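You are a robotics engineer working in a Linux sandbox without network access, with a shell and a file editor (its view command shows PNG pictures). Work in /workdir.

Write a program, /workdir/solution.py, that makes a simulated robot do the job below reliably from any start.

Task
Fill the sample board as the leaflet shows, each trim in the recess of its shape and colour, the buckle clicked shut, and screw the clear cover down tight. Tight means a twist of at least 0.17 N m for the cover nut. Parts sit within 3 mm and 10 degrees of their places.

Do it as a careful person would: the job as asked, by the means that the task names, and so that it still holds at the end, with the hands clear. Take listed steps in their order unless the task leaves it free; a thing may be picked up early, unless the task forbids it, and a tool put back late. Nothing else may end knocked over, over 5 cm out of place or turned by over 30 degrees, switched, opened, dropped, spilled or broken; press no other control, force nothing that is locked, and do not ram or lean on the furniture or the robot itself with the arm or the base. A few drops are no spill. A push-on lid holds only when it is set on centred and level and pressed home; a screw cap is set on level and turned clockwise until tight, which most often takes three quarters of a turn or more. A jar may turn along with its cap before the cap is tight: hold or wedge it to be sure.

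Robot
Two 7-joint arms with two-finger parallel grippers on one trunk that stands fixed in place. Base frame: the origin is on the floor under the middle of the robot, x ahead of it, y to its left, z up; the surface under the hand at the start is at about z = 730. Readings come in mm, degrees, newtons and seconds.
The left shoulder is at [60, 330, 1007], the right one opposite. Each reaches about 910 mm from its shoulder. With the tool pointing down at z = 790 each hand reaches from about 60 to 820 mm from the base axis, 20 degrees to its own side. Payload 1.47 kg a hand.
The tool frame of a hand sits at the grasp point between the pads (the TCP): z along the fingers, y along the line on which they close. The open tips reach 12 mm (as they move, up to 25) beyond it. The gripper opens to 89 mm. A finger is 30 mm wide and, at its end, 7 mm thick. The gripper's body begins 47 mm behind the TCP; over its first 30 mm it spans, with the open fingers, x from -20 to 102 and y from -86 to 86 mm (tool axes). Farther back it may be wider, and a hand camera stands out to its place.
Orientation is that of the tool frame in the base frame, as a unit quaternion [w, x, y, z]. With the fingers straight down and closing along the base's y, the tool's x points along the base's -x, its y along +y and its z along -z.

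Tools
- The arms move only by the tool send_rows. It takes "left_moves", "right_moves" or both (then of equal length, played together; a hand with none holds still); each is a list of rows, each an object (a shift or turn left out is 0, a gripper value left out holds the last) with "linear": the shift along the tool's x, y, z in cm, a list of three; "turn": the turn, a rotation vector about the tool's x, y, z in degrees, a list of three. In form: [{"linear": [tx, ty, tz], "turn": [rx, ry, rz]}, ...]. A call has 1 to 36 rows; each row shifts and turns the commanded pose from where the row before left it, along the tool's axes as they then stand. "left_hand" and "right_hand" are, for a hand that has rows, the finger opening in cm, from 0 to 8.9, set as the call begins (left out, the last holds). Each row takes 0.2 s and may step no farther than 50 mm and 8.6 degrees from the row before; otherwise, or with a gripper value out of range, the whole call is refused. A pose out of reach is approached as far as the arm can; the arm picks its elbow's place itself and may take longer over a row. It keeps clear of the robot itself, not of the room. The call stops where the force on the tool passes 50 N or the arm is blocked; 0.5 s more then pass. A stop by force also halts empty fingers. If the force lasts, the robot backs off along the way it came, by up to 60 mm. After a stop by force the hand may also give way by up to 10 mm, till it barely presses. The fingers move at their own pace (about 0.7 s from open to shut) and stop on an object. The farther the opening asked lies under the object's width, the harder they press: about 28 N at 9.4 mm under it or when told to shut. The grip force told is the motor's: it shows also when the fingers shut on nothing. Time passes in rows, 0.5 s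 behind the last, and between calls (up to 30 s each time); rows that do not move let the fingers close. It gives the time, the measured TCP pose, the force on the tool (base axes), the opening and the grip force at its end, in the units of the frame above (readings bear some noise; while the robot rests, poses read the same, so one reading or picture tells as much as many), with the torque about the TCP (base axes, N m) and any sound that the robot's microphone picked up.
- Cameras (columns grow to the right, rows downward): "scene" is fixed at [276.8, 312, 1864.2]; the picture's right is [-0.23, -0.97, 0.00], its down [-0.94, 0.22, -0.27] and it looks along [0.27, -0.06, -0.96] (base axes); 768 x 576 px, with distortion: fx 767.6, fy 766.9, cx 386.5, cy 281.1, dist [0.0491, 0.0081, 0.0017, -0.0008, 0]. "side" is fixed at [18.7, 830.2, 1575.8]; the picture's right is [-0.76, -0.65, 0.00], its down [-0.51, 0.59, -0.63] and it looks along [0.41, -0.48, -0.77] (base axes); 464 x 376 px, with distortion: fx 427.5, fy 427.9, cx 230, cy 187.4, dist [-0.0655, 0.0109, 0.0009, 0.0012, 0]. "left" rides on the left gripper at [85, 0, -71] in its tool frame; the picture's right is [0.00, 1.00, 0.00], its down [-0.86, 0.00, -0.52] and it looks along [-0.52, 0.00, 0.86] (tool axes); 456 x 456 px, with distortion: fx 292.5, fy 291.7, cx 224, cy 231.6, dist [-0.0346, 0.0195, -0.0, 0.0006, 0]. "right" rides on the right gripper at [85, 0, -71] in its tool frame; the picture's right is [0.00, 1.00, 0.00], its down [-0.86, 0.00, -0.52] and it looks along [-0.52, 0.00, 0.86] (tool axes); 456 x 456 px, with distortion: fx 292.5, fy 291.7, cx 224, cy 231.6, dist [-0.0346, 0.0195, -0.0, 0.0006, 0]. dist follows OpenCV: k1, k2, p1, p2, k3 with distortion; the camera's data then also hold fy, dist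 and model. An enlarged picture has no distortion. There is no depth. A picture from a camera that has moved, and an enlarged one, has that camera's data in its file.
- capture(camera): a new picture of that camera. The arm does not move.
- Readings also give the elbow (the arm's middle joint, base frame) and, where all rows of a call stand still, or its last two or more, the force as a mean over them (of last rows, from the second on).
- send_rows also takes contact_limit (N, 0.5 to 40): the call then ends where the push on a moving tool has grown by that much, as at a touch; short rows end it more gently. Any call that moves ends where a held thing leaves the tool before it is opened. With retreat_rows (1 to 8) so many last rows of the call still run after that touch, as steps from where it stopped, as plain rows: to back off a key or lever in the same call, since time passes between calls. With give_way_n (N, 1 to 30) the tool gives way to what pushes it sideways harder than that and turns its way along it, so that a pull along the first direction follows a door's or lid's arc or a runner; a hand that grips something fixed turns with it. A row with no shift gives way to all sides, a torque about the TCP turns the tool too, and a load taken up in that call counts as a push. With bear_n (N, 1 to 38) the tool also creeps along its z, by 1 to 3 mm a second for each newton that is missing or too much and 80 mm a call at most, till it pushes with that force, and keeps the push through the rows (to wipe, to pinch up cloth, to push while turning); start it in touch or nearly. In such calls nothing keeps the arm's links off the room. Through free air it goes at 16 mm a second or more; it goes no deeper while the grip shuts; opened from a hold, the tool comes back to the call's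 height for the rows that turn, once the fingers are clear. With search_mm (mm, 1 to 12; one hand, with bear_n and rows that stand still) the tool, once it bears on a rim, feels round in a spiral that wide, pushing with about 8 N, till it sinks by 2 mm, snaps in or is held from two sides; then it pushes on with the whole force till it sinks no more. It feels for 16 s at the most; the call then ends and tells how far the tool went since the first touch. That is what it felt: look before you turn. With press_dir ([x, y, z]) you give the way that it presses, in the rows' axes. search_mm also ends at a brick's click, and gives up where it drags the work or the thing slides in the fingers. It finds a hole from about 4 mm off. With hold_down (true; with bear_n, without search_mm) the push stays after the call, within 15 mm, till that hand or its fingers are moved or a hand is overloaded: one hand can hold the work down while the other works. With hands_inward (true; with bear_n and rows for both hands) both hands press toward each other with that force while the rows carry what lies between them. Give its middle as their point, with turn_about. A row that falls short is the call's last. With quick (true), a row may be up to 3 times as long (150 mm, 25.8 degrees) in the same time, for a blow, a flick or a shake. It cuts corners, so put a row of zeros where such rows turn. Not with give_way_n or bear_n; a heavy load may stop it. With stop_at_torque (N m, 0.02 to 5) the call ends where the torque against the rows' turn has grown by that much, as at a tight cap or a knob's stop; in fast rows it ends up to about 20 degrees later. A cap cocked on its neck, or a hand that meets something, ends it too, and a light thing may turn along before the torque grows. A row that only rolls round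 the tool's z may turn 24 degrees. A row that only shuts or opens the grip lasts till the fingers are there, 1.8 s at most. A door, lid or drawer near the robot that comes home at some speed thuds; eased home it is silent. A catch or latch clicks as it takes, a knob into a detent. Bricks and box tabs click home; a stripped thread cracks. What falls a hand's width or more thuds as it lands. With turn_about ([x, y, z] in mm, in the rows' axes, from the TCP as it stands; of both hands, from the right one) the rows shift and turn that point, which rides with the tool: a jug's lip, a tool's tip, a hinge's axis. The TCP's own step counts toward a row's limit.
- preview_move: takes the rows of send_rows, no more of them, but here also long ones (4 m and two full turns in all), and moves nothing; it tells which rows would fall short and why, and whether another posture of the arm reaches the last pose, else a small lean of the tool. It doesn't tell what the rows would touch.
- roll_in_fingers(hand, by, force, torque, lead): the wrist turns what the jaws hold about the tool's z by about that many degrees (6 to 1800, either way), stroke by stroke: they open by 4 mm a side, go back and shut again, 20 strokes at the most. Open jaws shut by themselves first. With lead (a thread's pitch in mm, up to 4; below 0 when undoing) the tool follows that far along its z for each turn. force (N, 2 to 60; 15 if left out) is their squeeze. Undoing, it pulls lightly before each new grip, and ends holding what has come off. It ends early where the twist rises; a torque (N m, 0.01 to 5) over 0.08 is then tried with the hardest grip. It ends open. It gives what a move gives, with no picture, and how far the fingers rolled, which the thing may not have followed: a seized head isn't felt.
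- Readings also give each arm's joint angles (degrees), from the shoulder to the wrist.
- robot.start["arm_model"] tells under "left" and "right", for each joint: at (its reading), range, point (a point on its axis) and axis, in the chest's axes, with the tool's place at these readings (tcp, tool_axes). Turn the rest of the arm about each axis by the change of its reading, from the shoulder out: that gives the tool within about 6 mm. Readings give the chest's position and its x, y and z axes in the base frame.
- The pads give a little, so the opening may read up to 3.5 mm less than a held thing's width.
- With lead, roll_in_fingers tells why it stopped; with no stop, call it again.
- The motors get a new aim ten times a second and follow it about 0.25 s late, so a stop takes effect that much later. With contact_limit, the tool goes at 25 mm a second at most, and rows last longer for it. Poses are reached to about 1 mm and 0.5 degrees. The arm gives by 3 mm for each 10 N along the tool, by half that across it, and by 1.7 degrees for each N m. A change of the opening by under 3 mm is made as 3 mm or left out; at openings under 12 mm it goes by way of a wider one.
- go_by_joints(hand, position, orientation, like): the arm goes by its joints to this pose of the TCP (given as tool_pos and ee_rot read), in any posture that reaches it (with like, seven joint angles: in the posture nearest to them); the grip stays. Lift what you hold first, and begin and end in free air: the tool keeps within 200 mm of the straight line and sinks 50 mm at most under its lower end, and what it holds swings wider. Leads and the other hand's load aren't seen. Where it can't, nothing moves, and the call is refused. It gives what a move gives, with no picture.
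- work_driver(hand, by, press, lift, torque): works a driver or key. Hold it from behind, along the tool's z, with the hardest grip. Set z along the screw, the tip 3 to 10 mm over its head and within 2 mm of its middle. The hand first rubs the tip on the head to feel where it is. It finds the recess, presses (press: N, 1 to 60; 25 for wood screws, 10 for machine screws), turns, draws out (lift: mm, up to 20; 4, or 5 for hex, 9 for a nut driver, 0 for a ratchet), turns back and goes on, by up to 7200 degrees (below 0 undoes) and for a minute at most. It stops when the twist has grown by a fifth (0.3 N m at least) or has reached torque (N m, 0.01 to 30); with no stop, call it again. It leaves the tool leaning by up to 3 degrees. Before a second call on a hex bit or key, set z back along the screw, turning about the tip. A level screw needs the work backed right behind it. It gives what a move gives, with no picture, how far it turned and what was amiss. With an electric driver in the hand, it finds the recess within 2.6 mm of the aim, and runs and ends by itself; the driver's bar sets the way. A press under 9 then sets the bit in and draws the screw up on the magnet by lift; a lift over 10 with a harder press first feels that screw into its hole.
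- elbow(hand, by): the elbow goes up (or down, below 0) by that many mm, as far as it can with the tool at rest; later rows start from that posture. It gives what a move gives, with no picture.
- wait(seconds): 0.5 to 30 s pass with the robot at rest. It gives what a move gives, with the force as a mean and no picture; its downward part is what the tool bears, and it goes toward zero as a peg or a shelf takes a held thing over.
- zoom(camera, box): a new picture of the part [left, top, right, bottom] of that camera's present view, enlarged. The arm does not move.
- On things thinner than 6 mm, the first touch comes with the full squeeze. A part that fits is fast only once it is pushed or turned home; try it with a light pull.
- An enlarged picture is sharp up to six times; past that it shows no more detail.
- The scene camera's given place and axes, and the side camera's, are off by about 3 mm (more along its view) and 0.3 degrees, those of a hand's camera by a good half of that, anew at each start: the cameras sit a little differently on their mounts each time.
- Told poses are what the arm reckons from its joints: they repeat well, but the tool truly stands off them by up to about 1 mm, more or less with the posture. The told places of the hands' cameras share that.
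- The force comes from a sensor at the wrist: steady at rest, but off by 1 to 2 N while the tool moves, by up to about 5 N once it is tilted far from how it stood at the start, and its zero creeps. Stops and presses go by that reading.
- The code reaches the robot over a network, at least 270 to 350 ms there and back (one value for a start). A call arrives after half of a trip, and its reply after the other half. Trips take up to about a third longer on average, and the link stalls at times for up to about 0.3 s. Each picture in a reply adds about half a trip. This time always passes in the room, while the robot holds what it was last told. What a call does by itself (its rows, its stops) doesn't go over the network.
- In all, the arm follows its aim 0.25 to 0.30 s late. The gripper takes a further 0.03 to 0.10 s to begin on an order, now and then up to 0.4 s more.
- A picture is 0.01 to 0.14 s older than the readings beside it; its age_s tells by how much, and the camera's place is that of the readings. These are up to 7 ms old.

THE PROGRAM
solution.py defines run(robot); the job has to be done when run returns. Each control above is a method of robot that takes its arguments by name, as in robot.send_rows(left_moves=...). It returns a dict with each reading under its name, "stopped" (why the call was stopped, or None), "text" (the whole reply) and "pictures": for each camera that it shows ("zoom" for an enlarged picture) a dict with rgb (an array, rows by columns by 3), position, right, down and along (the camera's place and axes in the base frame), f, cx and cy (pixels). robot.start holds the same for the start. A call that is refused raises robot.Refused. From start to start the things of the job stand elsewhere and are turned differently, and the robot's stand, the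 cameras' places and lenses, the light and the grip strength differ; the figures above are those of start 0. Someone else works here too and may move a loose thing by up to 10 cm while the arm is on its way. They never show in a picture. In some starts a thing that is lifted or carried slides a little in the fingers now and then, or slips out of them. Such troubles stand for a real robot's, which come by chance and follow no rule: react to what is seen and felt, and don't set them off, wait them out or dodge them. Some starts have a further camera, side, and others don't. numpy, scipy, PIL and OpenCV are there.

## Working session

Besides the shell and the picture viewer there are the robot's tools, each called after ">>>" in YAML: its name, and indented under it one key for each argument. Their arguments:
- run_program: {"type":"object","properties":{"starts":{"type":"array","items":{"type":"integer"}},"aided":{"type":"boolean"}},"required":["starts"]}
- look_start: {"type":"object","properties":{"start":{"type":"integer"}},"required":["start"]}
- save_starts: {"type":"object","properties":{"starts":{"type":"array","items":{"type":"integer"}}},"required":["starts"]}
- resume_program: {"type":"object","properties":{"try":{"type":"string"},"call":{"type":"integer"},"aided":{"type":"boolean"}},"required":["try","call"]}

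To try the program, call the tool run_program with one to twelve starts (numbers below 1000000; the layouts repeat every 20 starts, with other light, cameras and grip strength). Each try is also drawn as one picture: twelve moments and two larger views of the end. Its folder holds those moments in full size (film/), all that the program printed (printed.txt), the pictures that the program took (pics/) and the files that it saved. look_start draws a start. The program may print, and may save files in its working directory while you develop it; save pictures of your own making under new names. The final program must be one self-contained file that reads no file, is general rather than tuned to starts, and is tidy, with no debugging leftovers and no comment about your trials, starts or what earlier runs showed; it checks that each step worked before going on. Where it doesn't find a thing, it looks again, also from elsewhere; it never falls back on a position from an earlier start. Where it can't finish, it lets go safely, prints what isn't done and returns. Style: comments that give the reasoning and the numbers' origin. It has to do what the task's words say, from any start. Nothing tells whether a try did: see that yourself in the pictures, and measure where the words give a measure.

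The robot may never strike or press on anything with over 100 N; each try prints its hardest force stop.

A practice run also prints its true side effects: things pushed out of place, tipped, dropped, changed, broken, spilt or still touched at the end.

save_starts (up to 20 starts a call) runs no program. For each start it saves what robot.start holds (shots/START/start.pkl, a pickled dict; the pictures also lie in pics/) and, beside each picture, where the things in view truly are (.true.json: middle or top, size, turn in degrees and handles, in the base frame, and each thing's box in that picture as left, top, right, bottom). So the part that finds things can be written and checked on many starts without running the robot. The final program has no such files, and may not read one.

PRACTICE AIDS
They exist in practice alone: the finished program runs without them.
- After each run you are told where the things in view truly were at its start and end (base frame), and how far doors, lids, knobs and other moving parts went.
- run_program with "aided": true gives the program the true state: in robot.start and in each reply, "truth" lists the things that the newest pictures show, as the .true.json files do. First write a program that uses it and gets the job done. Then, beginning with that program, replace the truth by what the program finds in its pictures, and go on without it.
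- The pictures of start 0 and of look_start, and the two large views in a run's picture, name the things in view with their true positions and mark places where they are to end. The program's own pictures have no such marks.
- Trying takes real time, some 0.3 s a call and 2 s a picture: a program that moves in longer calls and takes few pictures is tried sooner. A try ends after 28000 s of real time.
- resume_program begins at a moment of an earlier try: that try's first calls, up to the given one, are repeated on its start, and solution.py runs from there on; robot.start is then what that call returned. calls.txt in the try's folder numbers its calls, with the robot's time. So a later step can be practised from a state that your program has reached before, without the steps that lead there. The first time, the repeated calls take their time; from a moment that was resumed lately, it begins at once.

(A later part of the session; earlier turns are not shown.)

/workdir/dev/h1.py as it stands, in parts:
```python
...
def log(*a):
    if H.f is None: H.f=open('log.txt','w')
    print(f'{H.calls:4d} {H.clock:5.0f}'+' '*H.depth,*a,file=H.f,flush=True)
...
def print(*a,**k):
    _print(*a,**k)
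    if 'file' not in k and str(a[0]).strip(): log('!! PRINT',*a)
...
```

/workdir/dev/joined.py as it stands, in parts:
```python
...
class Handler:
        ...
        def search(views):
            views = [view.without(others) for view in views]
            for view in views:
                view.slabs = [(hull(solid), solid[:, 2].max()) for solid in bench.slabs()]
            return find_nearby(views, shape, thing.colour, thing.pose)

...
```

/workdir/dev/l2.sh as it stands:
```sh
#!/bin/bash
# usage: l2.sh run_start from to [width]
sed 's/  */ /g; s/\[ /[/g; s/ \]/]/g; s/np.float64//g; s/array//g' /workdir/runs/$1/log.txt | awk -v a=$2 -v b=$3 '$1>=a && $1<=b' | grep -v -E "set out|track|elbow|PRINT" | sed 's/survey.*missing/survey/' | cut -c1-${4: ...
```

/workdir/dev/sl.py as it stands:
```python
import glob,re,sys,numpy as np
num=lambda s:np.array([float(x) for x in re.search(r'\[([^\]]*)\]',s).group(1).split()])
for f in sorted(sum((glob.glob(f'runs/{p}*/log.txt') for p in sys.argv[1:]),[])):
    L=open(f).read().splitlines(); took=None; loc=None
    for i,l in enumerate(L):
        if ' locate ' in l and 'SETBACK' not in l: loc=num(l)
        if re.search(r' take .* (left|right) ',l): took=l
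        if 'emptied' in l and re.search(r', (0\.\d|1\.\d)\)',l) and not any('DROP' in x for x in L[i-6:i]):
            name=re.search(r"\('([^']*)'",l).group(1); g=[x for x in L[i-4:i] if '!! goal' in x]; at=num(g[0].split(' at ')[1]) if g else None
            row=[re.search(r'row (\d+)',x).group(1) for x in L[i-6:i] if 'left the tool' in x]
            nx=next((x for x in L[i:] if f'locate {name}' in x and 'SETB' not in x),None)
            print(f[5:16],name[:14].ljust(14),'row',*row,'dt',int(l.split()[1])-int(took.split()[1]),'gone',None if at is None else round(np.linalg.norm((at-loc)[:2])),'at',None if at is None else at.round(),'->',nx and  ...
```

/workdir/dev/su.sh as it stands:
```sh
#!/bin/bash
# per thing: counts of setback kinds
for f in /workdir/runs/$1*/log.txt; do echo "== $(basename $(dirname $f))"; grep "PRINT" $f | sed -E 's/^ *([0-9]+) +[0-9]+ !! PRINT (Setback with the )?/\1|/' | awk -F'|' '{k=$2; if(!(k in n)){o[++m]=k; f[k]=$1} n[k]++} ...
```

>>> run_program:
  starts: [80,92,93,94,95,96,97,98,99,100,101,102]

```text
start 80: the program ran to its end; ended at 1427 s after 700 calls; force stops 0; side effects: none; picture: runs/033_start80/film.png
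truly, at the start (base frame, mm): sample rope lock middle [346.0, 138.0, 736.0], turned -75.0 degrees; sample rope lock middle [406.0, 9.0, 736.0], turned 149.0 degrees; sample rope lock middle [334.0, 34.0, 736.0], turned -130.0 degrees; sample rope lock middle [524.0, -184.0, 736.0], turned 56.0 degrees; sample rope lock middle [738.0, 49.0, 736.0], turned 119.0 degrees; narrow ladder buckle middle [508.0, -7.0, 753.0], turned -88.0 degrees; medium ladder buckle middle [510.0, -67.0, 753.0], turned -88.0 degrees; wide ladder buckle middle [506.0, 68.0, 753.0], turned -88.0 degrees; narrow strap ring middle [571.0, 79.0, 752.0], turned -88.0 degrees; medium strap ring middle [575.0, -66.0, 752.0], turned -88.0 degrees; wide strap ring middle [573.0, 9.0, 752.0], turned -88.0 degrees; barrel toggle middle [443.0, -93.0, 743.0], turned -92.0 degrees; barrel toggle middle [312.0, 226.0, 743.0], turned 136.0 degrees; barrel toggle middle [367.0, -145.0, 743.0], turned 98.0 degrees; buckle socket middle [396.0, -77.0, 737.0], turned 11.0 degrees; board cover middle [539.0, 604.0, 743.0], turned 3.0 degrees
truly, at the end (base frame, mm): sample rope lock middle [588.0, 400.0, 748.0], turned -90.0 degrees; sample rope lock middle [588.0, 350.0, 748.0], turned -91.0 degrees; sample rope lock middle [588.0, 299.0, 748.0], turned -90.0 degrees; sample rope lock middle [588.0, 250.0, 748.0], turned -90.0 degrees; sample rope lock middle [587.0, 200.0, 748.0], turned -90.0 degrees; narrow ladder buckle middle [527.0, 418.0, 746.0], turned -90.0 degrees; medium ladder buckle middle [527.0, 380.0, 746.0], turned -90.0 degrees; wide ladder buckle middle [527.0, 333.0, 746.0], turned -90.0 degrees; narrow strap ring middle [526.0, 278.0, 745.0], turned -91.0 degrees; medium strap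 ring middle [525.0, 239.0, 745.0], turned -90.0 degrees; wide strap ring middle [526.0, 189.0, 745.0], turned -90.0 degrees; barrel toggle middle [456.0, 405.0, 755.0], turned 89.0 degrees; barrel toggle middle [456.0, 366.0, 755.0], turned 90.0 degrees; barrel toggle middle [456.0, 328.0, 755.0], turned 89.0 degrees; buckle socket middle [456.0, 258.0, 749.0], turned 0.0 degrees; board cover middle [514.0, 300.0, 783.0], turned 90.0 degrees

start 92: the program ran to its end; ended at 1649 s after 800 calls; force stops 0; side effects: none; picture: runs/033_start92/film.png
truly, at the start (base frame, mm): sample rope lock middle [409.0, -145.0, 736.0], turned -170.0 degrees; sample rope lock middle [367.0, -294.0, 736.0], turned 115.0 degrees; sample rope lock middle [350.0, -81.0, 736.0], turned -81.0 degrees; sample rope lock middle [408.0, -83.0, 736.0], turned 91.0 degrees; sample rope lock middle [512.0, -283.0, 736.0], turned 47.0 degrees; narrow ladder buckle middle [485.0, -91.0, 753.0], turned -94.0 degrees; medium ladder buckle middle [480.0, -151.0, 753.0], turned -94.0 degrees; wide ladder buckle middle [491.0, -16.0, 753.0], turned -94.0 degrees; narrow strap ring middle [556.0, -11.0, 752.0], turned -94.0 degrees; medium strap ring middle [545.0, -156.0, 752.0], turned -94.0 degrees; wide strap ring middle [551.0, -81.0, 752.0], turned -94.0 degrees; barrel toggle middle [718.0, -35.0, 743.0], turned 77.0 degrees; barrel toggle middle [700.0, -164.0, 743.0], turned 94.0 degrees; barrel toggle middle [344.0, -245.0, 743.0], turned -32.0 degrees; buckle socket middle [330.0, -180.0, 737.0], turned -14.0 degrees; board cover middle [485.0, 497.0, 743.0], turned 6.0 degrees
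truly, at the end (base frame, mm): sample rope lock middle [588.0, 300.0, 748.0], turned -90.0 degrees; sample rope lock middle [588.0, 250.0, 748.0], turned -91.0 degrees; sample rope lock middle [587.0, 200.0, 748.0], turned -90.0 degrees; sample rope lock middle [587.0, 150.0, 748.0], turned -90.0 degrees; sample rope lock middle [587.0, 100.0, 748.0], turned -91.0 degrees; narrow ladder buckle middle [526.0, 319.0, 746.0], turned -90.0 degrees; medium ladder buckle middle [526.0, 281.0, 746.0], turned -90.0 degrees; wide ladder buckle middle [526.0, 234.0, 746.0], turned -90.0 degrees; narrow strap ring middle [526.0, 178.0, 745.0], turned -90.0 degrees; medium strap ring middle [526.0, 139.0, 745.0], turned -91.0 degrees; wide strap ring middle [525.0, 89.0, 745.0], turned -90.0 degrees; barrel toggle middle [456.0, 304.0, 755.0], turned -91.0 degrees; barrel toggle middle [456.0, 267.0, 755.0], turned -90.0 degrees; barrel toggle middle [456.0, 228.0, 755.0], turned -91.0 degrees; buckle socket middle [455.0, 159.0, 749.0], turned 0.0 degrees; board cover middle [513.0, 200.0, 783.0], turned 90.0 degrees

start 93: the program ran to its end; ended at 1576 s after 793 calls; force stops 0; side effects: none; picture: runs/033_start93/film.png
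truly, at the start (base frame, mm): sample rope lock middle [326.0, -139.0, 736.0], turned -145.0 degrees; sample rope lock middle [257.0, 43.0, 736.0], turned -75.0 degrees; sample rope lock middle [387.0, 105.0, 736.0], turned -100.0 degrees; sample rope lock middle [362.0, -63.0, 736.0], turned 44.0 degrees; sample rope lock middle [673.0, -75.0, 736.0], turned 6.0 degrees; narrow ladder buckle middle [463.0, -6.0, 753.0], turned -85.0 degrees; medium ladder buckle middle [467.0, -66.0, 753.0], turned -85.0 degrees; wide ladder buckle middle [456.0, 68.0, 753.0], turned -85.0 degrees; narrow strap ring middle [520.0, 83.0, 752.0], turned -85.0 degrees; medium strap ring middle [532.0, -61.0, 752.0], turned -85.0 degrees; wide strap ring middle [526.0, 14.0, 752.0], turned -85.0 degrees; barrel toggle middle [351.0, -61.0, 754.0], turned -57.0 degrees; barrel toggle middle [356.0, 51.0, 743.0], turned -172.0 degrees; barrel toggle middle [713.0, -76.0, 743.0], turned -63.0 degrees; buckle socket middle [365.0, 19.0, 737.0], turned -11.0 degrees; board cover middle [406.0, 594.0, 743.0], turned 6.0 degrees
truly, at the end (base frame, mm): sample rope lock middle [536.0, 400.0, 748.0], turned -90.0 degrees; sample rope lock middle [536.0, 349.0, 748.0], turned -90.0 degrees; sample rope lock middle [535.0, 300.0, 748.0], turned -90.0 degrees; sample rope lock middle [536.0, 251.0, 748.0], turned -90.0 degrees; sample rope lock middle [536.0, 200.0, 748.0], turned -90.0 degrees; narrow ladder buckle middle [474.0, 419.0, 746.0], turned -90.0 degrees; medium ladder buckle middle [474.0, 380.0, 746.0], turned -90.0 degrees; wide ladder buckle middle [474.0, 333.0, 746.0], turned -90.0 degrees; narrow strap ring middle [474.0, 278.0, 745.0], turned -90.0 degrees; medium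 strap ring middle [475.0, 238.0, 745.0], turned -90.0 degrees; wide strap ring middle [475.0, 189.0, 745.0], turned -90.0 degrees; barrel toggle middle [404.0, 404.0, 755.0], turned -91.0 degrees; barrel toggle middle [404.0, 365.0, 755.0], turned 90.0 degrees; barrel toggle middle [405.0, 328.0, 755.0], turned 89.0 degrees; buckle socket middle [405.0, 258.0, 749.0], turned 0.0 degrees; board cover middle [463.0, 300.0, 783.0], turned 90.0 degrees

start 94: the program ran to its end; ended at 1728 s after 876 calls; force stops 0; side effects: none; picture: runs/033_start94/film.png
truly, at the start (base frame, mm): sample rope lock middle [312.0, -343.0, 736.0], turned 113.0 degrees; sample rope lock middle [262.0, 50.0, 736.0], turned 153.0 degrees; sample rope lock middle [378.0, -56.0, 736.0], turned -42.0 degrees; sample rope lock middle [284.0, -136.0, 736.0], turned -24.0 degrees; sample rope lock middle [472.0, -311.0, 736.0], turned -36.0 degrees; narrow ladder buckle middle [457.0, -147.0, 753.0], turned -92.0 degrees; medium ladder buckle middle [455.0, -207.0, 753.0], turned -92.0 degrees; wide ladder buckle middle [460.0, -72.0, 753.0], turned -92.0 degrees; narrow strap ring middle [525.0, -64.0, 752.0], turned -92.0 degrees; medium strap ring middle [520.0, -209.0, 752.0], turned -92.0 degrees; wide strap ring middle [523.0, -134.0, 752.0], turned -92.0 degrees; barrel toggle middle [647.0, -232.0, 743.0], turned 105.0 degrees; barrel toggle middle [316.0, 126.0, 743.0], turned -24.0 degrees; barrel toggle middle [400.0, -269.0, 737.0], turned 115.0 degrees; buckle socket middle [311.0, -201.0, 737.0], turned 2.0 degrees; board cover middle [458.0, 458.0, 743.0], turned -14.0 degrees
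truly, at the end (base frame, mm): sample rope lock middle [538.0, 251.0, 748.0], turned -90.0 degrees; sample rope lock middle [539.0, 201.0, 748.0], turned -90.0 degrees; sample rope lock middle [538.0, 151.0, 748.0], turned -90.0 degrees; sample rope lock middle [538.0, 100.0, 748.0], turned -90.0 degrees; sample rope lock middle [539.0, 51.0, 748.0], turned -89.0 degrees; narrow ladder buckle middle [477.0, 269.0, 746.0], turned -90.0 degrees; medium ladder buckle middle [476.0, 230.0, 746.0], turned -90.0 degrees; wide ladder buckle middle [477.0, 184.0, 746.0], turned -90.0 degrees; narrow strap ring middle [477.0, 129.0, 745.0], turned -90.0 degrees; medium strap ring middle [477.0, 88.0, 745.0], turned -90.0 degrees; wide strap ring middle [477.0, 39.0, 745.0], turned -89.0 degrees; barrel toggle middle [407.0, 254.0, 755.0], turned -91.0 degrees; barrel toggle middle [407.0, 217.0, 755.0], turned 92.0 degrees; barrel toggle middle [407.0, 178.0, 755.0], turned -85.0 degrees; buckle socket middle [407.0, 109.0, 749.0], turned 0.0 degrees; board cover middle [465.0, 150.0, 783.0], turned -90.0 degrees

start 95: the program ran to its end; ended at 1510 s after 707 calls; force stops 0; side effects: none; picture: runs/033_start95/film.png
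truly, at the start (base frame, mm): sample rope lock middle [322.0, 101.0, 736.0], turned -75.0 degrees; sample rope lock middle [443.0, -285.0, 736.0], turned 173.0 degrees; sample rope lock middle [804.0, -116.0, 736.0], turned 84.0 degrees; sample rope lock middle [367.0, 207.0, 736.0], turned 65.0 degrees; sample rope lock middle [336.0, -69.0, 736.0], turned 164.0 degrees; narrow ladder buckle middle [495.0, -100.0, 753.0], turned -90.0 degrees; medium ladder buckle middle [495.0, -160.0, 753.0], turned -90.0 degrees; wide ladder buckle middle [495.0, -25.0, 753.0], turned -90.0 degrees; narrow strap ring middle [560.0, -15.0, 752.0], turned -90.0 degrees; medium strap ring middle [560.0, -160.0, 752.0], turned -90.0 degrees; wide strap ring middle [560.0, -85.0, 752.0], turned -90.0 degrees; barrel toggle middle [665.0, -41.0, 743.0], turned -117.0 degrees; barrel toggle middle [461.0, -290.0, 754.0], turned -78.0 degrees; barrel toggle middle [355.0, 103.0, 743.0], turned 153.0 degrees; buckle socket middle [379.0, -188.0, 737.0], turned 18.0 degrees; board cover middle [455.0, 555.0, 743.0], turned -110.0 degrees
truly, at the end (base frame, mm): sample rope lock middle [588.0, 302.0, 748.0], turned -90.0 degrees; sample rope lock middle [588.0, 251.0, 748.0], turned -90.0 degrees; sample rope lock middle [587.0, 201.0, 748.0], turned -90.0 degrees; sample rope lock middle [588.0, 151.0, 748.0], turned -90.0 degrees; sample rope lock middle [587.0, 102.0, 748.0], turned -90.0 degrees; narrow ladder buckle middle [526.0, 319.0, 746.0], turned -90.0 degrees; medium ladder buckle middle [526.0, 281.0, 746.0], turned -90.0 degrees; wide ladder buckle middle [526.0, 235.0, 746.0], turned -90.0 degrees; narrow strap ring middle [526.0, 179.0, 745.0], turned -90.0 degrees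; medium strap ring middle [527.0, 139.0, 745.0], turned -90.0 degrees; wide strap ring middle [527.0, 90.0, 745.0], turned -90.0 degrees; barrel toggle middle [456.0, 305.0, 755.0], turned 91.0 degrees; barrel toggle middle [457.0, 267.0, 755.0], turned 90.0 degrees; barrel toggle middle [456.0, 229.0, 755.0], turned 92.0 degrees; buckle socket middle [456.0, 160.0, 749.0], turned 0.0 degrees; board cover middle [515.0, 201.0, 783.0], turned -90.0 degrees

start 96: the program ran to its end; ended at 1449 s after 722 calls; force stops 0; side effects: none; picture: runs/033_start96/film.png
truly, at the start (base frame, mm): sample rope lock middle [402.0, 90.0, 736.0], turned 130.0 degrees; sample rope lock middle [408.0, -206.0, 736.0], turned -21.0 degrees; sample rope lock middle [445.0, -18.0, 736.0], turned 3.0 degrees; sample rope lock middle [543.0, -243.0, 736.0], turned -114.0 degrees; sample rope lock middle [478.0, -133.0, 736.0], turned -78.0 degrees; narrow ladder buckle middle [545.0, -50.0, 753.0], turned -90.0 degrees; medium ladder buckle middle [545.0, -110.0, 753.0], turned -90.0 degrees; wide ladder buckle middle [545.0, 25.0, 753.0], turned -90.0 degrees; narrow strap ring middle [610.0, 35.0, 752.0], turned -90.0 degrees; medium strap ring middle [610.0, -110.0, 752.0], turned -90.0 degrees; wide strap ring middle [610.0, -35.0, 752.0], turned -90.0 degrees; barrel toggle middle [362.0, -57.0, 743.0], turned -168.0 degrees; barrel toggle middle [413.0, 22.0, 743.0], turned 122.0 degrees; barrel toggle middle [596.0, -170.0, 737.0], turned -170.0 degrees; buckle socket middle [375.0, -112.0, 737.0], turned -12.0 degrees; board cover middle [544.0, 570.0, 743.0], turned -6.0 degrees
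truly, at the end (base frame, mm): sample rope lock middle [639.0, 350.0, 748.0], turned -90.0 degrees; sample rope lock middle [639.0, 300.0, 748.0], turned -90.0 degrees; sample rope lock middle [639.0, 250.0, 748.0], turned -90.0 degrees; sample rope lock middle [639.0, 201.0, 748.0], turned -90.0 degrees; sample rope lock middle [638.0, 150.0, 748.0], turned -90.0 degrees; narrow ladder buckle middle [577.0, 368.0, 746.0], turned -90.0 degrees; medium ladder buckle middle [577.0, 331.0, 746.0], turned -90.0 degrees; wide ladder buckle middle [577.0, 283.0, 746.0], turned -90.0 degrees; narrow strap ring middle [576.0, 228.0, 745.0], turned -90.0 degrees; medium strap ring middle [577.0, 188.0, 745.0], turned -90.0 degrees; wide strap ring middle [576.0, 139.0, 745.0], turned -91.0 degrees; barrel toggle middle [507.0, 354.0, 755.0], turned 89.0 degrees; barrel toggle middle [507.0, 317.0, 755.0], turned 91.0 degrees; barrel toggle middle [507.0, 278.0, 755.0], turned -90.0 degrees; buckle socket middle [507.0, 208.0, 749.0], turned 0.0 degrees; board cover middle [566.0, 250.0, 783.0], turned -90.0 degrees

start 97: the program ran to its end; ended at 1709 s after 844 calls; force stops 0; side effects: none; picture: runs/033_start97/film.png
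truly, at the start (base frame, mm): sample rope lock middle [401.0, 318.0, 736.0], turned -146.0 degrees; sample rope lock middle [550.0, -283.0, 736.0], turned -2.0 degrees; sample rope lock middle [405.0, -286.0, 736.0], turned -69.0 degrees; sample rope lock middle [469.0, -52.0, 736.0], turned -137.0 degrees; sample rope lock middle [381.0, -28.0, 736.0], turned 88.0 degrees; narrow ladder buckle middle [545.0, -100.0, 753.0], turned -90.0 degrees; medium ladder buckle middle [545.0, -160.0, 753.0], turned -90.0 degrees; wide ladder buckle middle [545.0, -25.0, 753.0], turned -90.0 degrees; narrow strap ring middle [610.0, -15.0, 752.0], turned -90.0 degrees; medium strap ring middle [610.0, -160.0, 752.0], turned -90.0 degrees; wide strap ring middle [610.0, -85.0, 752.0], turned -90.0 degrees; barrel toggle middle [715.0, 270.0, 756.0], turned -59.0 degrees; barrel toggle middle [441.0, -148.0, 743.0], turned 80.0 degrees; barrel toggle middle [711.0, 162.0, 743.0], turned 50.0 degrees; buckle socket middle [373.0, -188.0, 737.0], turned 21.0 degrees; board cover middle [526.0, 533.0, 742.0], turned -29.0 degrees
truly, at the end (base frame, mm): sample rope lock middle [637.0, 300.0, 748.0], turned -90.0 degrees; sample rope lock middle [638.0, 251.0, 748.0], turned -91.0 degrees; sample rope lock middle [638.0, 200.0, 748.0], turned -90.0 degrees; sample rope lock middle [638.0, 151.0, 748.0], turned -90.0 degrees; sample rope lock middle [637.0, 101.0, 748.0], turned -90.0 degrees; narrow ladder buckle middle [576.0, 319.0, 746.0], turned -90.0 degrees; medium ladder buckle middle [576.0, 280.0, 746.0], turned -90.0 degrees; wide ladder buckle middle [576.0, 235.0, 746.0], turned -90.0 degrees; narrow strap ring middle [576.0, 179.0, 745.0], turned -90.0 degrees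; medium strap ring middle [576.0, 139.0, 745.0], turned -90.0 degrees; wide strap ring middle [576.0, 90.0, 745.0], turned -89.0 degrees; barrel toggle middle [507.0, 305.0, 755.0], turned -86.0 degrees; barrel toggle middle [506.0, 267.0, 755.0], turned -90.0 degrees; barrel toggle middle [506.0, 229.0, 755.0], turned -93.0 degrees; buckle socket middle [506.0, 159.0, 749.0], turned 0.0 degrees; board cover middle [565.0, 201.0, 783.0], turned -90.0 degrees

start 98: the program ran to its end; ended at 1676 s after 820 calls; force stops 0; side effects: none; picture: runs/033_start98/film.png
truly, at the start (base frame, mm): sample rope lock middle [243.0, 197.0, 736.0], turned 7.0 degrees; sample rope lock middle [234.0, 72.0, 736.0], turned 140.0 degrees; sample rope lock middle [235.0, -236.0, 736.0], turned 50.0 degrees; sample rope lock middle [315.0, -77.0, 736.0], turned 63.0 degrees; sample rope lock middle [351.0, -255.0, 736.0], turned -29.0 degrees; narrow ladder buckle middle [395.0, -50.0, 753.0], turned -90.0 degrees; medium ladder buckle middle [395.0, -110.0, 753.0], turned -90.0 degrees; wide ladder buckle middle [395.0, 25.0, 753.0], turned -90.0 degrees; narrow strap ring middle [460.0, 35.0, 752.0], turned -90.0 degrees; medium strap ring middle [460.0, -110.0, 752.0], turned -90.0 degrees; wide strap ring middle [460.0, -35.0, 752.0], turned -90.0 degrees; barrel toggle middle [576.0, -86.0, 743.0], turned -140.0 degrees; barrel toggle middle [310.0, 64.0, 743.0], turned -145.0 degrees; barrel toggle middle [298.0, -110.0, 743.0], turned 76.0 degrees; buckle socket middle [239.0, -110.0, 737.0], turned 7.0 degrees; board cover middle [377.0, 565.0, 743.0], turned -2.0 degrees
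truly, at the end (base frame, mm): sample rope lock middle [488.0, 349.0, 748.0], turned -90.0 degrees; sample rope lock middle [488.0, 300.0, 748.0], turned -90.0 degrees; sample rope lock middle [488.0, 250.0, 748.0], turned -91.0 degrees; sample rope lock middle [488.0, 200.0, 748.0], turned -90.0 degrees; sample rope lock middle [488.0, 150.0, 748.0], turned -90.0 degrees; narrow ladder buckle middle [427.0, 368.0, 746.0], turned -90.0 degrees; medium ladder buckle middle [426.0, 329.0, 746.0], turned -92.0 degrees; wide ladder buckle middle [426.0, 283.0, 746.0], turned -90.0 degrees; narrow strap ring middle [425.0, 228.0, 745.0], turned -90.0 degrees; medium strap ring middle [426.0, 187.0, 745.0], turned -90.0 degrees; wide strap ring middle [426.0, 139.0, 745.0], turned -90.0 degrees; barrel toggle middle [357.0, 353.0, 755.0], turned 88.0 degrees; barrel toggle middle [356.0, 316.0, 755.0], turned 89.0 degrees; barrel toggle middle [356.0, 278.0, 755.0], turned -92.0 degrees; buckle socket middle [356.0, 208.0, 749.0], turned 0.0 degrees; board cover middle [414.0, 250.0, 783.0], turned -90.0 degrees

start 99: the program ran to its end; ended at 1402 s after 680 calls; force stops 0; side effects: none; picture: runs/033_start99/film.png
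truly, at the start (base frame, mm): sample rope lock middle [385.0, -75.0, 736.0], turned -40.0 degrees; sample rope lock middle [366.0, 23.0, 736.0], turned -92.0 degrees; sample rope lock middle [302.0, -47.0, 736.0], turned -95.0 degrees; sample rope lock middle [287.0, -222.0, 736.0], turned 150.0 degrees; sample rope lock middle [305.0, 158.0, 736.0], turned 130.0 degrees; narrow ladder buckle middle [470.0, -97.0, 753.0], turned -84.0 degrees; medium ladder buckle middle [476.0, -157.0, 753.0], turned -84.0 degrees; wide ladder buckle middle [462.0, -23.0, 753.0], turned -84.0 degrees; narrow strap ring middle [525.0, -6.0, 752.0], turned -84.0 degrees; medium strap ring middle [541.0, -150.0, 752.0], turned -84.0 degrees; wide strap ring middle [533.0, -76.0, 752.0], turned -84.0 degrees; barrel toggle middle [248.0, 72.0, 743.0], turned 67.0 degrees; barrel toggle middle [309.0, -36.0, 754.0], turned 21.0 degrees; barrel toggle middle [343.0, -197.0, 743.0], turned -49.0 degrees; buckle socket middle [286.0, -112.0, 737.0], turned 18.0 degrees; board cover middle [424.0, 612.0, 743.0], turned 66.0 degrees
truly, at the end (base frame, mm): sample rope lock middle [537.0, 348.0, 748.0], turned -91.0 degrees; sample rope lock middle [536.0, 298.0, 748.0], turned -91.0 degrees; sample rope lock middle [536.0, 247.0, 748.0], turned -91.0 degrees; sample rope lock middle [535.0, 198.0, 748.0], turned -91.0 degrees; sample rope lock middle [535.0, 148.0, 748.0], turned -91.0 degrees; narrow ladder buckle middle [475.0, 366.0, 746.0], turned -91.0 degrees; medium ladder buckle middle [475.0, 328.0, 746.0], turned -90.0 degrees; wide ladder buckle middle [474.0, 281.0, 746.0], turned -91.0 degrees; narrow strap ring middle [474.0, 226.0, 745.0], turned -91.0 degrees;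 medium strap ring middle [474.0, 186.0, 745.0], turned -91.0 degrees; wide strap ring middle [473.0, 137.0, 745.0], turned -91.0 degrees; barrel toggle middle [405.0, 354.0, 755.0], turned -92.0 degrees; barrel toggle middle [404.0, 315.0, 755.0], turned -91.0 degrees; barrel toggle middle [404.0, 277.0, 755.0], turned -89.0 degrees; buckle socket middle [404.0, 207.0, 749.0], turned 0.0 degrees; board cover middle [462.0, 249.0, 783.0], turned 90.0 degrees

start 100: the program ran to its end; ended at 1425 s after 694 calls; force stops 0; side effects: none; picture: runs/033_start100/film.png
truly, at the start (base frame, mm): sample rope lock middle [346.0, 138.0, 736.0], turned -75.0 degrees; sample rope lock middle [406.0, 9.0, 736.0], turned 149.0 degrees; sample rope lock middle [334.0, 34.0, 736.0], turned -130.0 degrees; sample rope lock middle [524.0, -184.0, 736.0], turned 56.0 degrees; sample rope lock middle [738.0, 49.0, 736.0], turned 119.0 degrees; narrow ladder buckle middle [508.0, -7.0, 753.0], turned -88.0 degrees; medium ladder buckle middle [510.0, -67.0, 753.0], turned -88.0 degrees; wide ladder buckle middle [506.0, 68.0, 753.0], turned -88.0 degrees; narrow strap ring middle [571.0, 80.0, 752.0], turned -88.0 degrees; medium strap ring middle [575.0, -65.0, 752.0], turned -88.0 degrees; wide strap ring middle [573.0, 10.0, 752.0], turned -88.0 degrees; barrel toggle middle [443.0, -93.0, 743.0], turned -92.0 degrees; barrel toggle middle [312.0, 226.0, 743.0], turned 136.0 degrees; barrel toggle middle [367.0, -145.0, 743.0], turned 98.0 degrees; buckle socket middle [396.0, -76.0, 737.0], turned 11.0 degrees; board cover middle [539.0, 604.0, 743.0], turned 3.0 degrees
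truly, at the end (base frame, mm): sample rope lock middle [587.0, 401.0, 748.0], turned -90.0 degrees; sample rope lock middle [588.0, 351.0, 748.0], turned -90.0 degrees; sample rope lock middle [588.0, 301.0, 748.0], turned -89.0 degrees; sample rope lock middle [587.0, 252.0, 748.0], turned -90.0 degrees; sample rope lock middle [588.0, 201.0, 748.0], turned -90.0 degrees; narrow ladder buckle middle [526.0, 419.0, 746.0], turned -90.0 degrees; medium ladder buckle middle [526.0, 381.0, 746.0], turned -89.0 degrees; wide ladder buckle middle [526.0, 335.0, 746.0], turned -90.0 degrees; narrow strap ring middle [526.0, 279.0, 745.0], turned -91.0 degrees; medium strap ring middle [527.0, 239.0, 745.0], turned -90.0 degrees; wide strap ring middle [526.0, 190.0, 745.0], turned -89.0 degrees; barrel toggle middle [455.0, 404.0, 755.0], turned 90.0 degrees; barrel toggle middle [455.0, 367.0, 755.0], turned 90.0 degrees; barrel toggle middle [456.0, 328.0, 755.0], turned 90.0 degrees; buckle socket middle [456.0, 259.0, 749.0], turned 0.0 degrees; board cover middle [514.0, 300.0, 783.0], turned 90.0 degrees

start 101: the program ran to its end; ended at 1446 s after 742 calls; force stops 0; side effects: none; picture: runs/033_start101/film.png
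truly, at the start (base frame, mm): sample rope lock middle [226.0, -8.0, 736.0], turned 114.0 degrees; sample rope lock middle [346.0, -264.0, 736.0], turned 96.0 degrees; sample rope lock middle [316.0, -168.0, 736.0], turned -29.0 degrees; sample rope lock middle [262.0, -337.0, 736.0], turned -152.0 degrees; sample rope lock middle [299.0, -57.0, 736.0], turned 68.0 degrees; narrow ladder buckle middle [417.0, -152.0, 753.0], turned -87.0 degrees; medium ladder buckle middle [420.0, -212.0, 753.0], turned -87.0 degrees; wide ladder buckle middle [412.0, -77.0, 753.0], turned -87.0 degrees; narrow strap ring middle [476.0, -63.0, 752.0], turned -87.0 degrees; medium strap ring middle [485.0, -208.0, 752.0], turned -87.0 degrees; wide strap ring middle [481.0, -133.0, 752.0], turned -87.0 degrees; barrel toggle middle [252.0, -137.0, 743.0], turned -36.0 degrees; barrel toggle middle [322.0, -27.0, 743.0], turned -14.0 degrees; barrel toggle middle [316.0, -239.0, 743.0], turned -150.0 degrees; buckle socket middle [244.0, -168.0, 737.0], turned 7.0 degrees; board cover middle [379.0, 447.0, 743.0], turned 3.0 degrees
truly, at the end (base frame, mm): sample rope lock middle [489.0, 252.0, 748.0], turned -90.0 degrees; sample rope lock middle [489.0, 202.0, 748.0], turned -91.0 degrees; sample rope lock middle [489.0, 151.0, 748.0], turned -90.0 degrees; sample rope lock middle [490.0, 102.0, 748.0], turned -89.0 degrees; sample rope lock middle [489.0, 52.0, 748.0], turned -89.0 degrees; narrow ladder buckle middle [427.0, 270.0, 746.0], turned -90.0 degrees; medium ladder buckle middle [427.0, 232.0, 746.0], turned -90.0 degrees; wide ladder buckle middle [427.0, 185.0, 746.0], turned -90.0 degrees; narrow strap ring middle [428.0, 129.0, 745.0], turned -91.0 degrees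; medium strap ring middle [427.0, 89.0, 745.0], turned -90.0 degrees; wide strap ring middle [428.0, 41.0, 745.0], turned -90.0 degrees; barrel toggle middle [357.0, 255.0, 755.0], turned -88.0 degrees; barrel toggle middle [357.0, 217.0, 755.0], turned 90.0 degrees; barrel toggle middle [357.0, 179.0, 755.0], turned -89.0 degrees; buckle socket middle [357.0, 109.0, 749.0], turned 0.0 degrees; board cover middle [416.0, 151.0, 783.0], turned 90.0 degrees

start 102: the program ran to its end; ended at 1801 s after 873 calls; force stops 0; side effects: none; picture: runs/033_start102/film.png
truly, at the start (base frame, mm): sample rope lock middle [261.0, -213.0, 736.0], turned 34.0 degrees; sample rope lock middle [223.0, 212.0, 736.0], turned 153.0 degrees; sample rope lock middle [250.0, -35.0, 736.0], turned -179.0 degrees; sample rope lock middle [247.0, 97.0, 736.0], turned 161.0 degrees; sample rope lock middle [316.0, -100.0, 736.0], turned -66.0 degrees; narrow ladder buckle middle [402.0, -58.0, 753.0], turned -85.0 degrees; medium ladder buckle middle [407.0, -117.0, 753.0], turned -85.0 degrees; wide ladder buckle middle [396.0, 17.0, 753.0], turned -85.0 degrees; narrow strap ring middle [460.0, 32.0, 752.0], turned -85.0 degrees; medium strap ring middle [472.0, -112.0, 752.0], turned -85.0 degrees; wide strap ring middle [466.0, -38.0, 752.0], turned -85.0 degrees; barrel toggle middle [567.0, -89.0, 743.0], turned -72.0 degrees; barrel toggle middle [590.0, -168.0, 743.0], turned 56.0 degrees; barrel toggle middle [339.0, -202.0, 743.0], turned -142.0 degrees; buckle socket middle [238.0, -114.0, 737.0], turned -18.0 degrees; board cover middle [414.0, 539.0, 743.0], turned 5.0 degrees
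truly, at the end (base frame, mm): sample rope lock middle [488.0, 350.0, 748.0], turned -89.0 degrees; sample rope lock middle [488.0, 300.0, 748.0], turned -90.0 degrees; sample rope lock middle [488.0, 250.0, 748.0], turned -89.0 degrees; sample rope lock middle [488.0, 199.0, 748.0], turned -90.0 degrees; sample rope lock middle [489.0, 149.0, 748.0], turned -90.0 degrees; narrow ladder buckle middle [426.0, 368.0, 746.0], turned -89.0 degrees; medium ladder buckle middle [426.0, 329.0, 746.0], turned -89.0 degrees; wide ladder buckle middle [427.0, 283.0, 746.0], turned -90.0 degrees; narrow strap ring middle [427.0, 228.0, 745.0], turned -89.0 degrees; medium strap ring middle [427.0, 187.0, 745.0], turned -91.0 degrees; wide strap ring middle [428.0, 138.0, 745.0], turned -90.0 degrees; barrel toggle middle [356.0, 354.0, 755.0], turned 88.0 degrees; barrel toggle middle [356.0, 315.0, 755.0], turned -88.0 degrees; barrel toggle middle [356.0, 277.0, 755.0], turned 91.0 degrees; buckle socket middle [357.0, 207.0, 749.0], turned 0.0 degrees; board cover middle [414.0, 250.0, 783.0], turned 90.0 degrees
```

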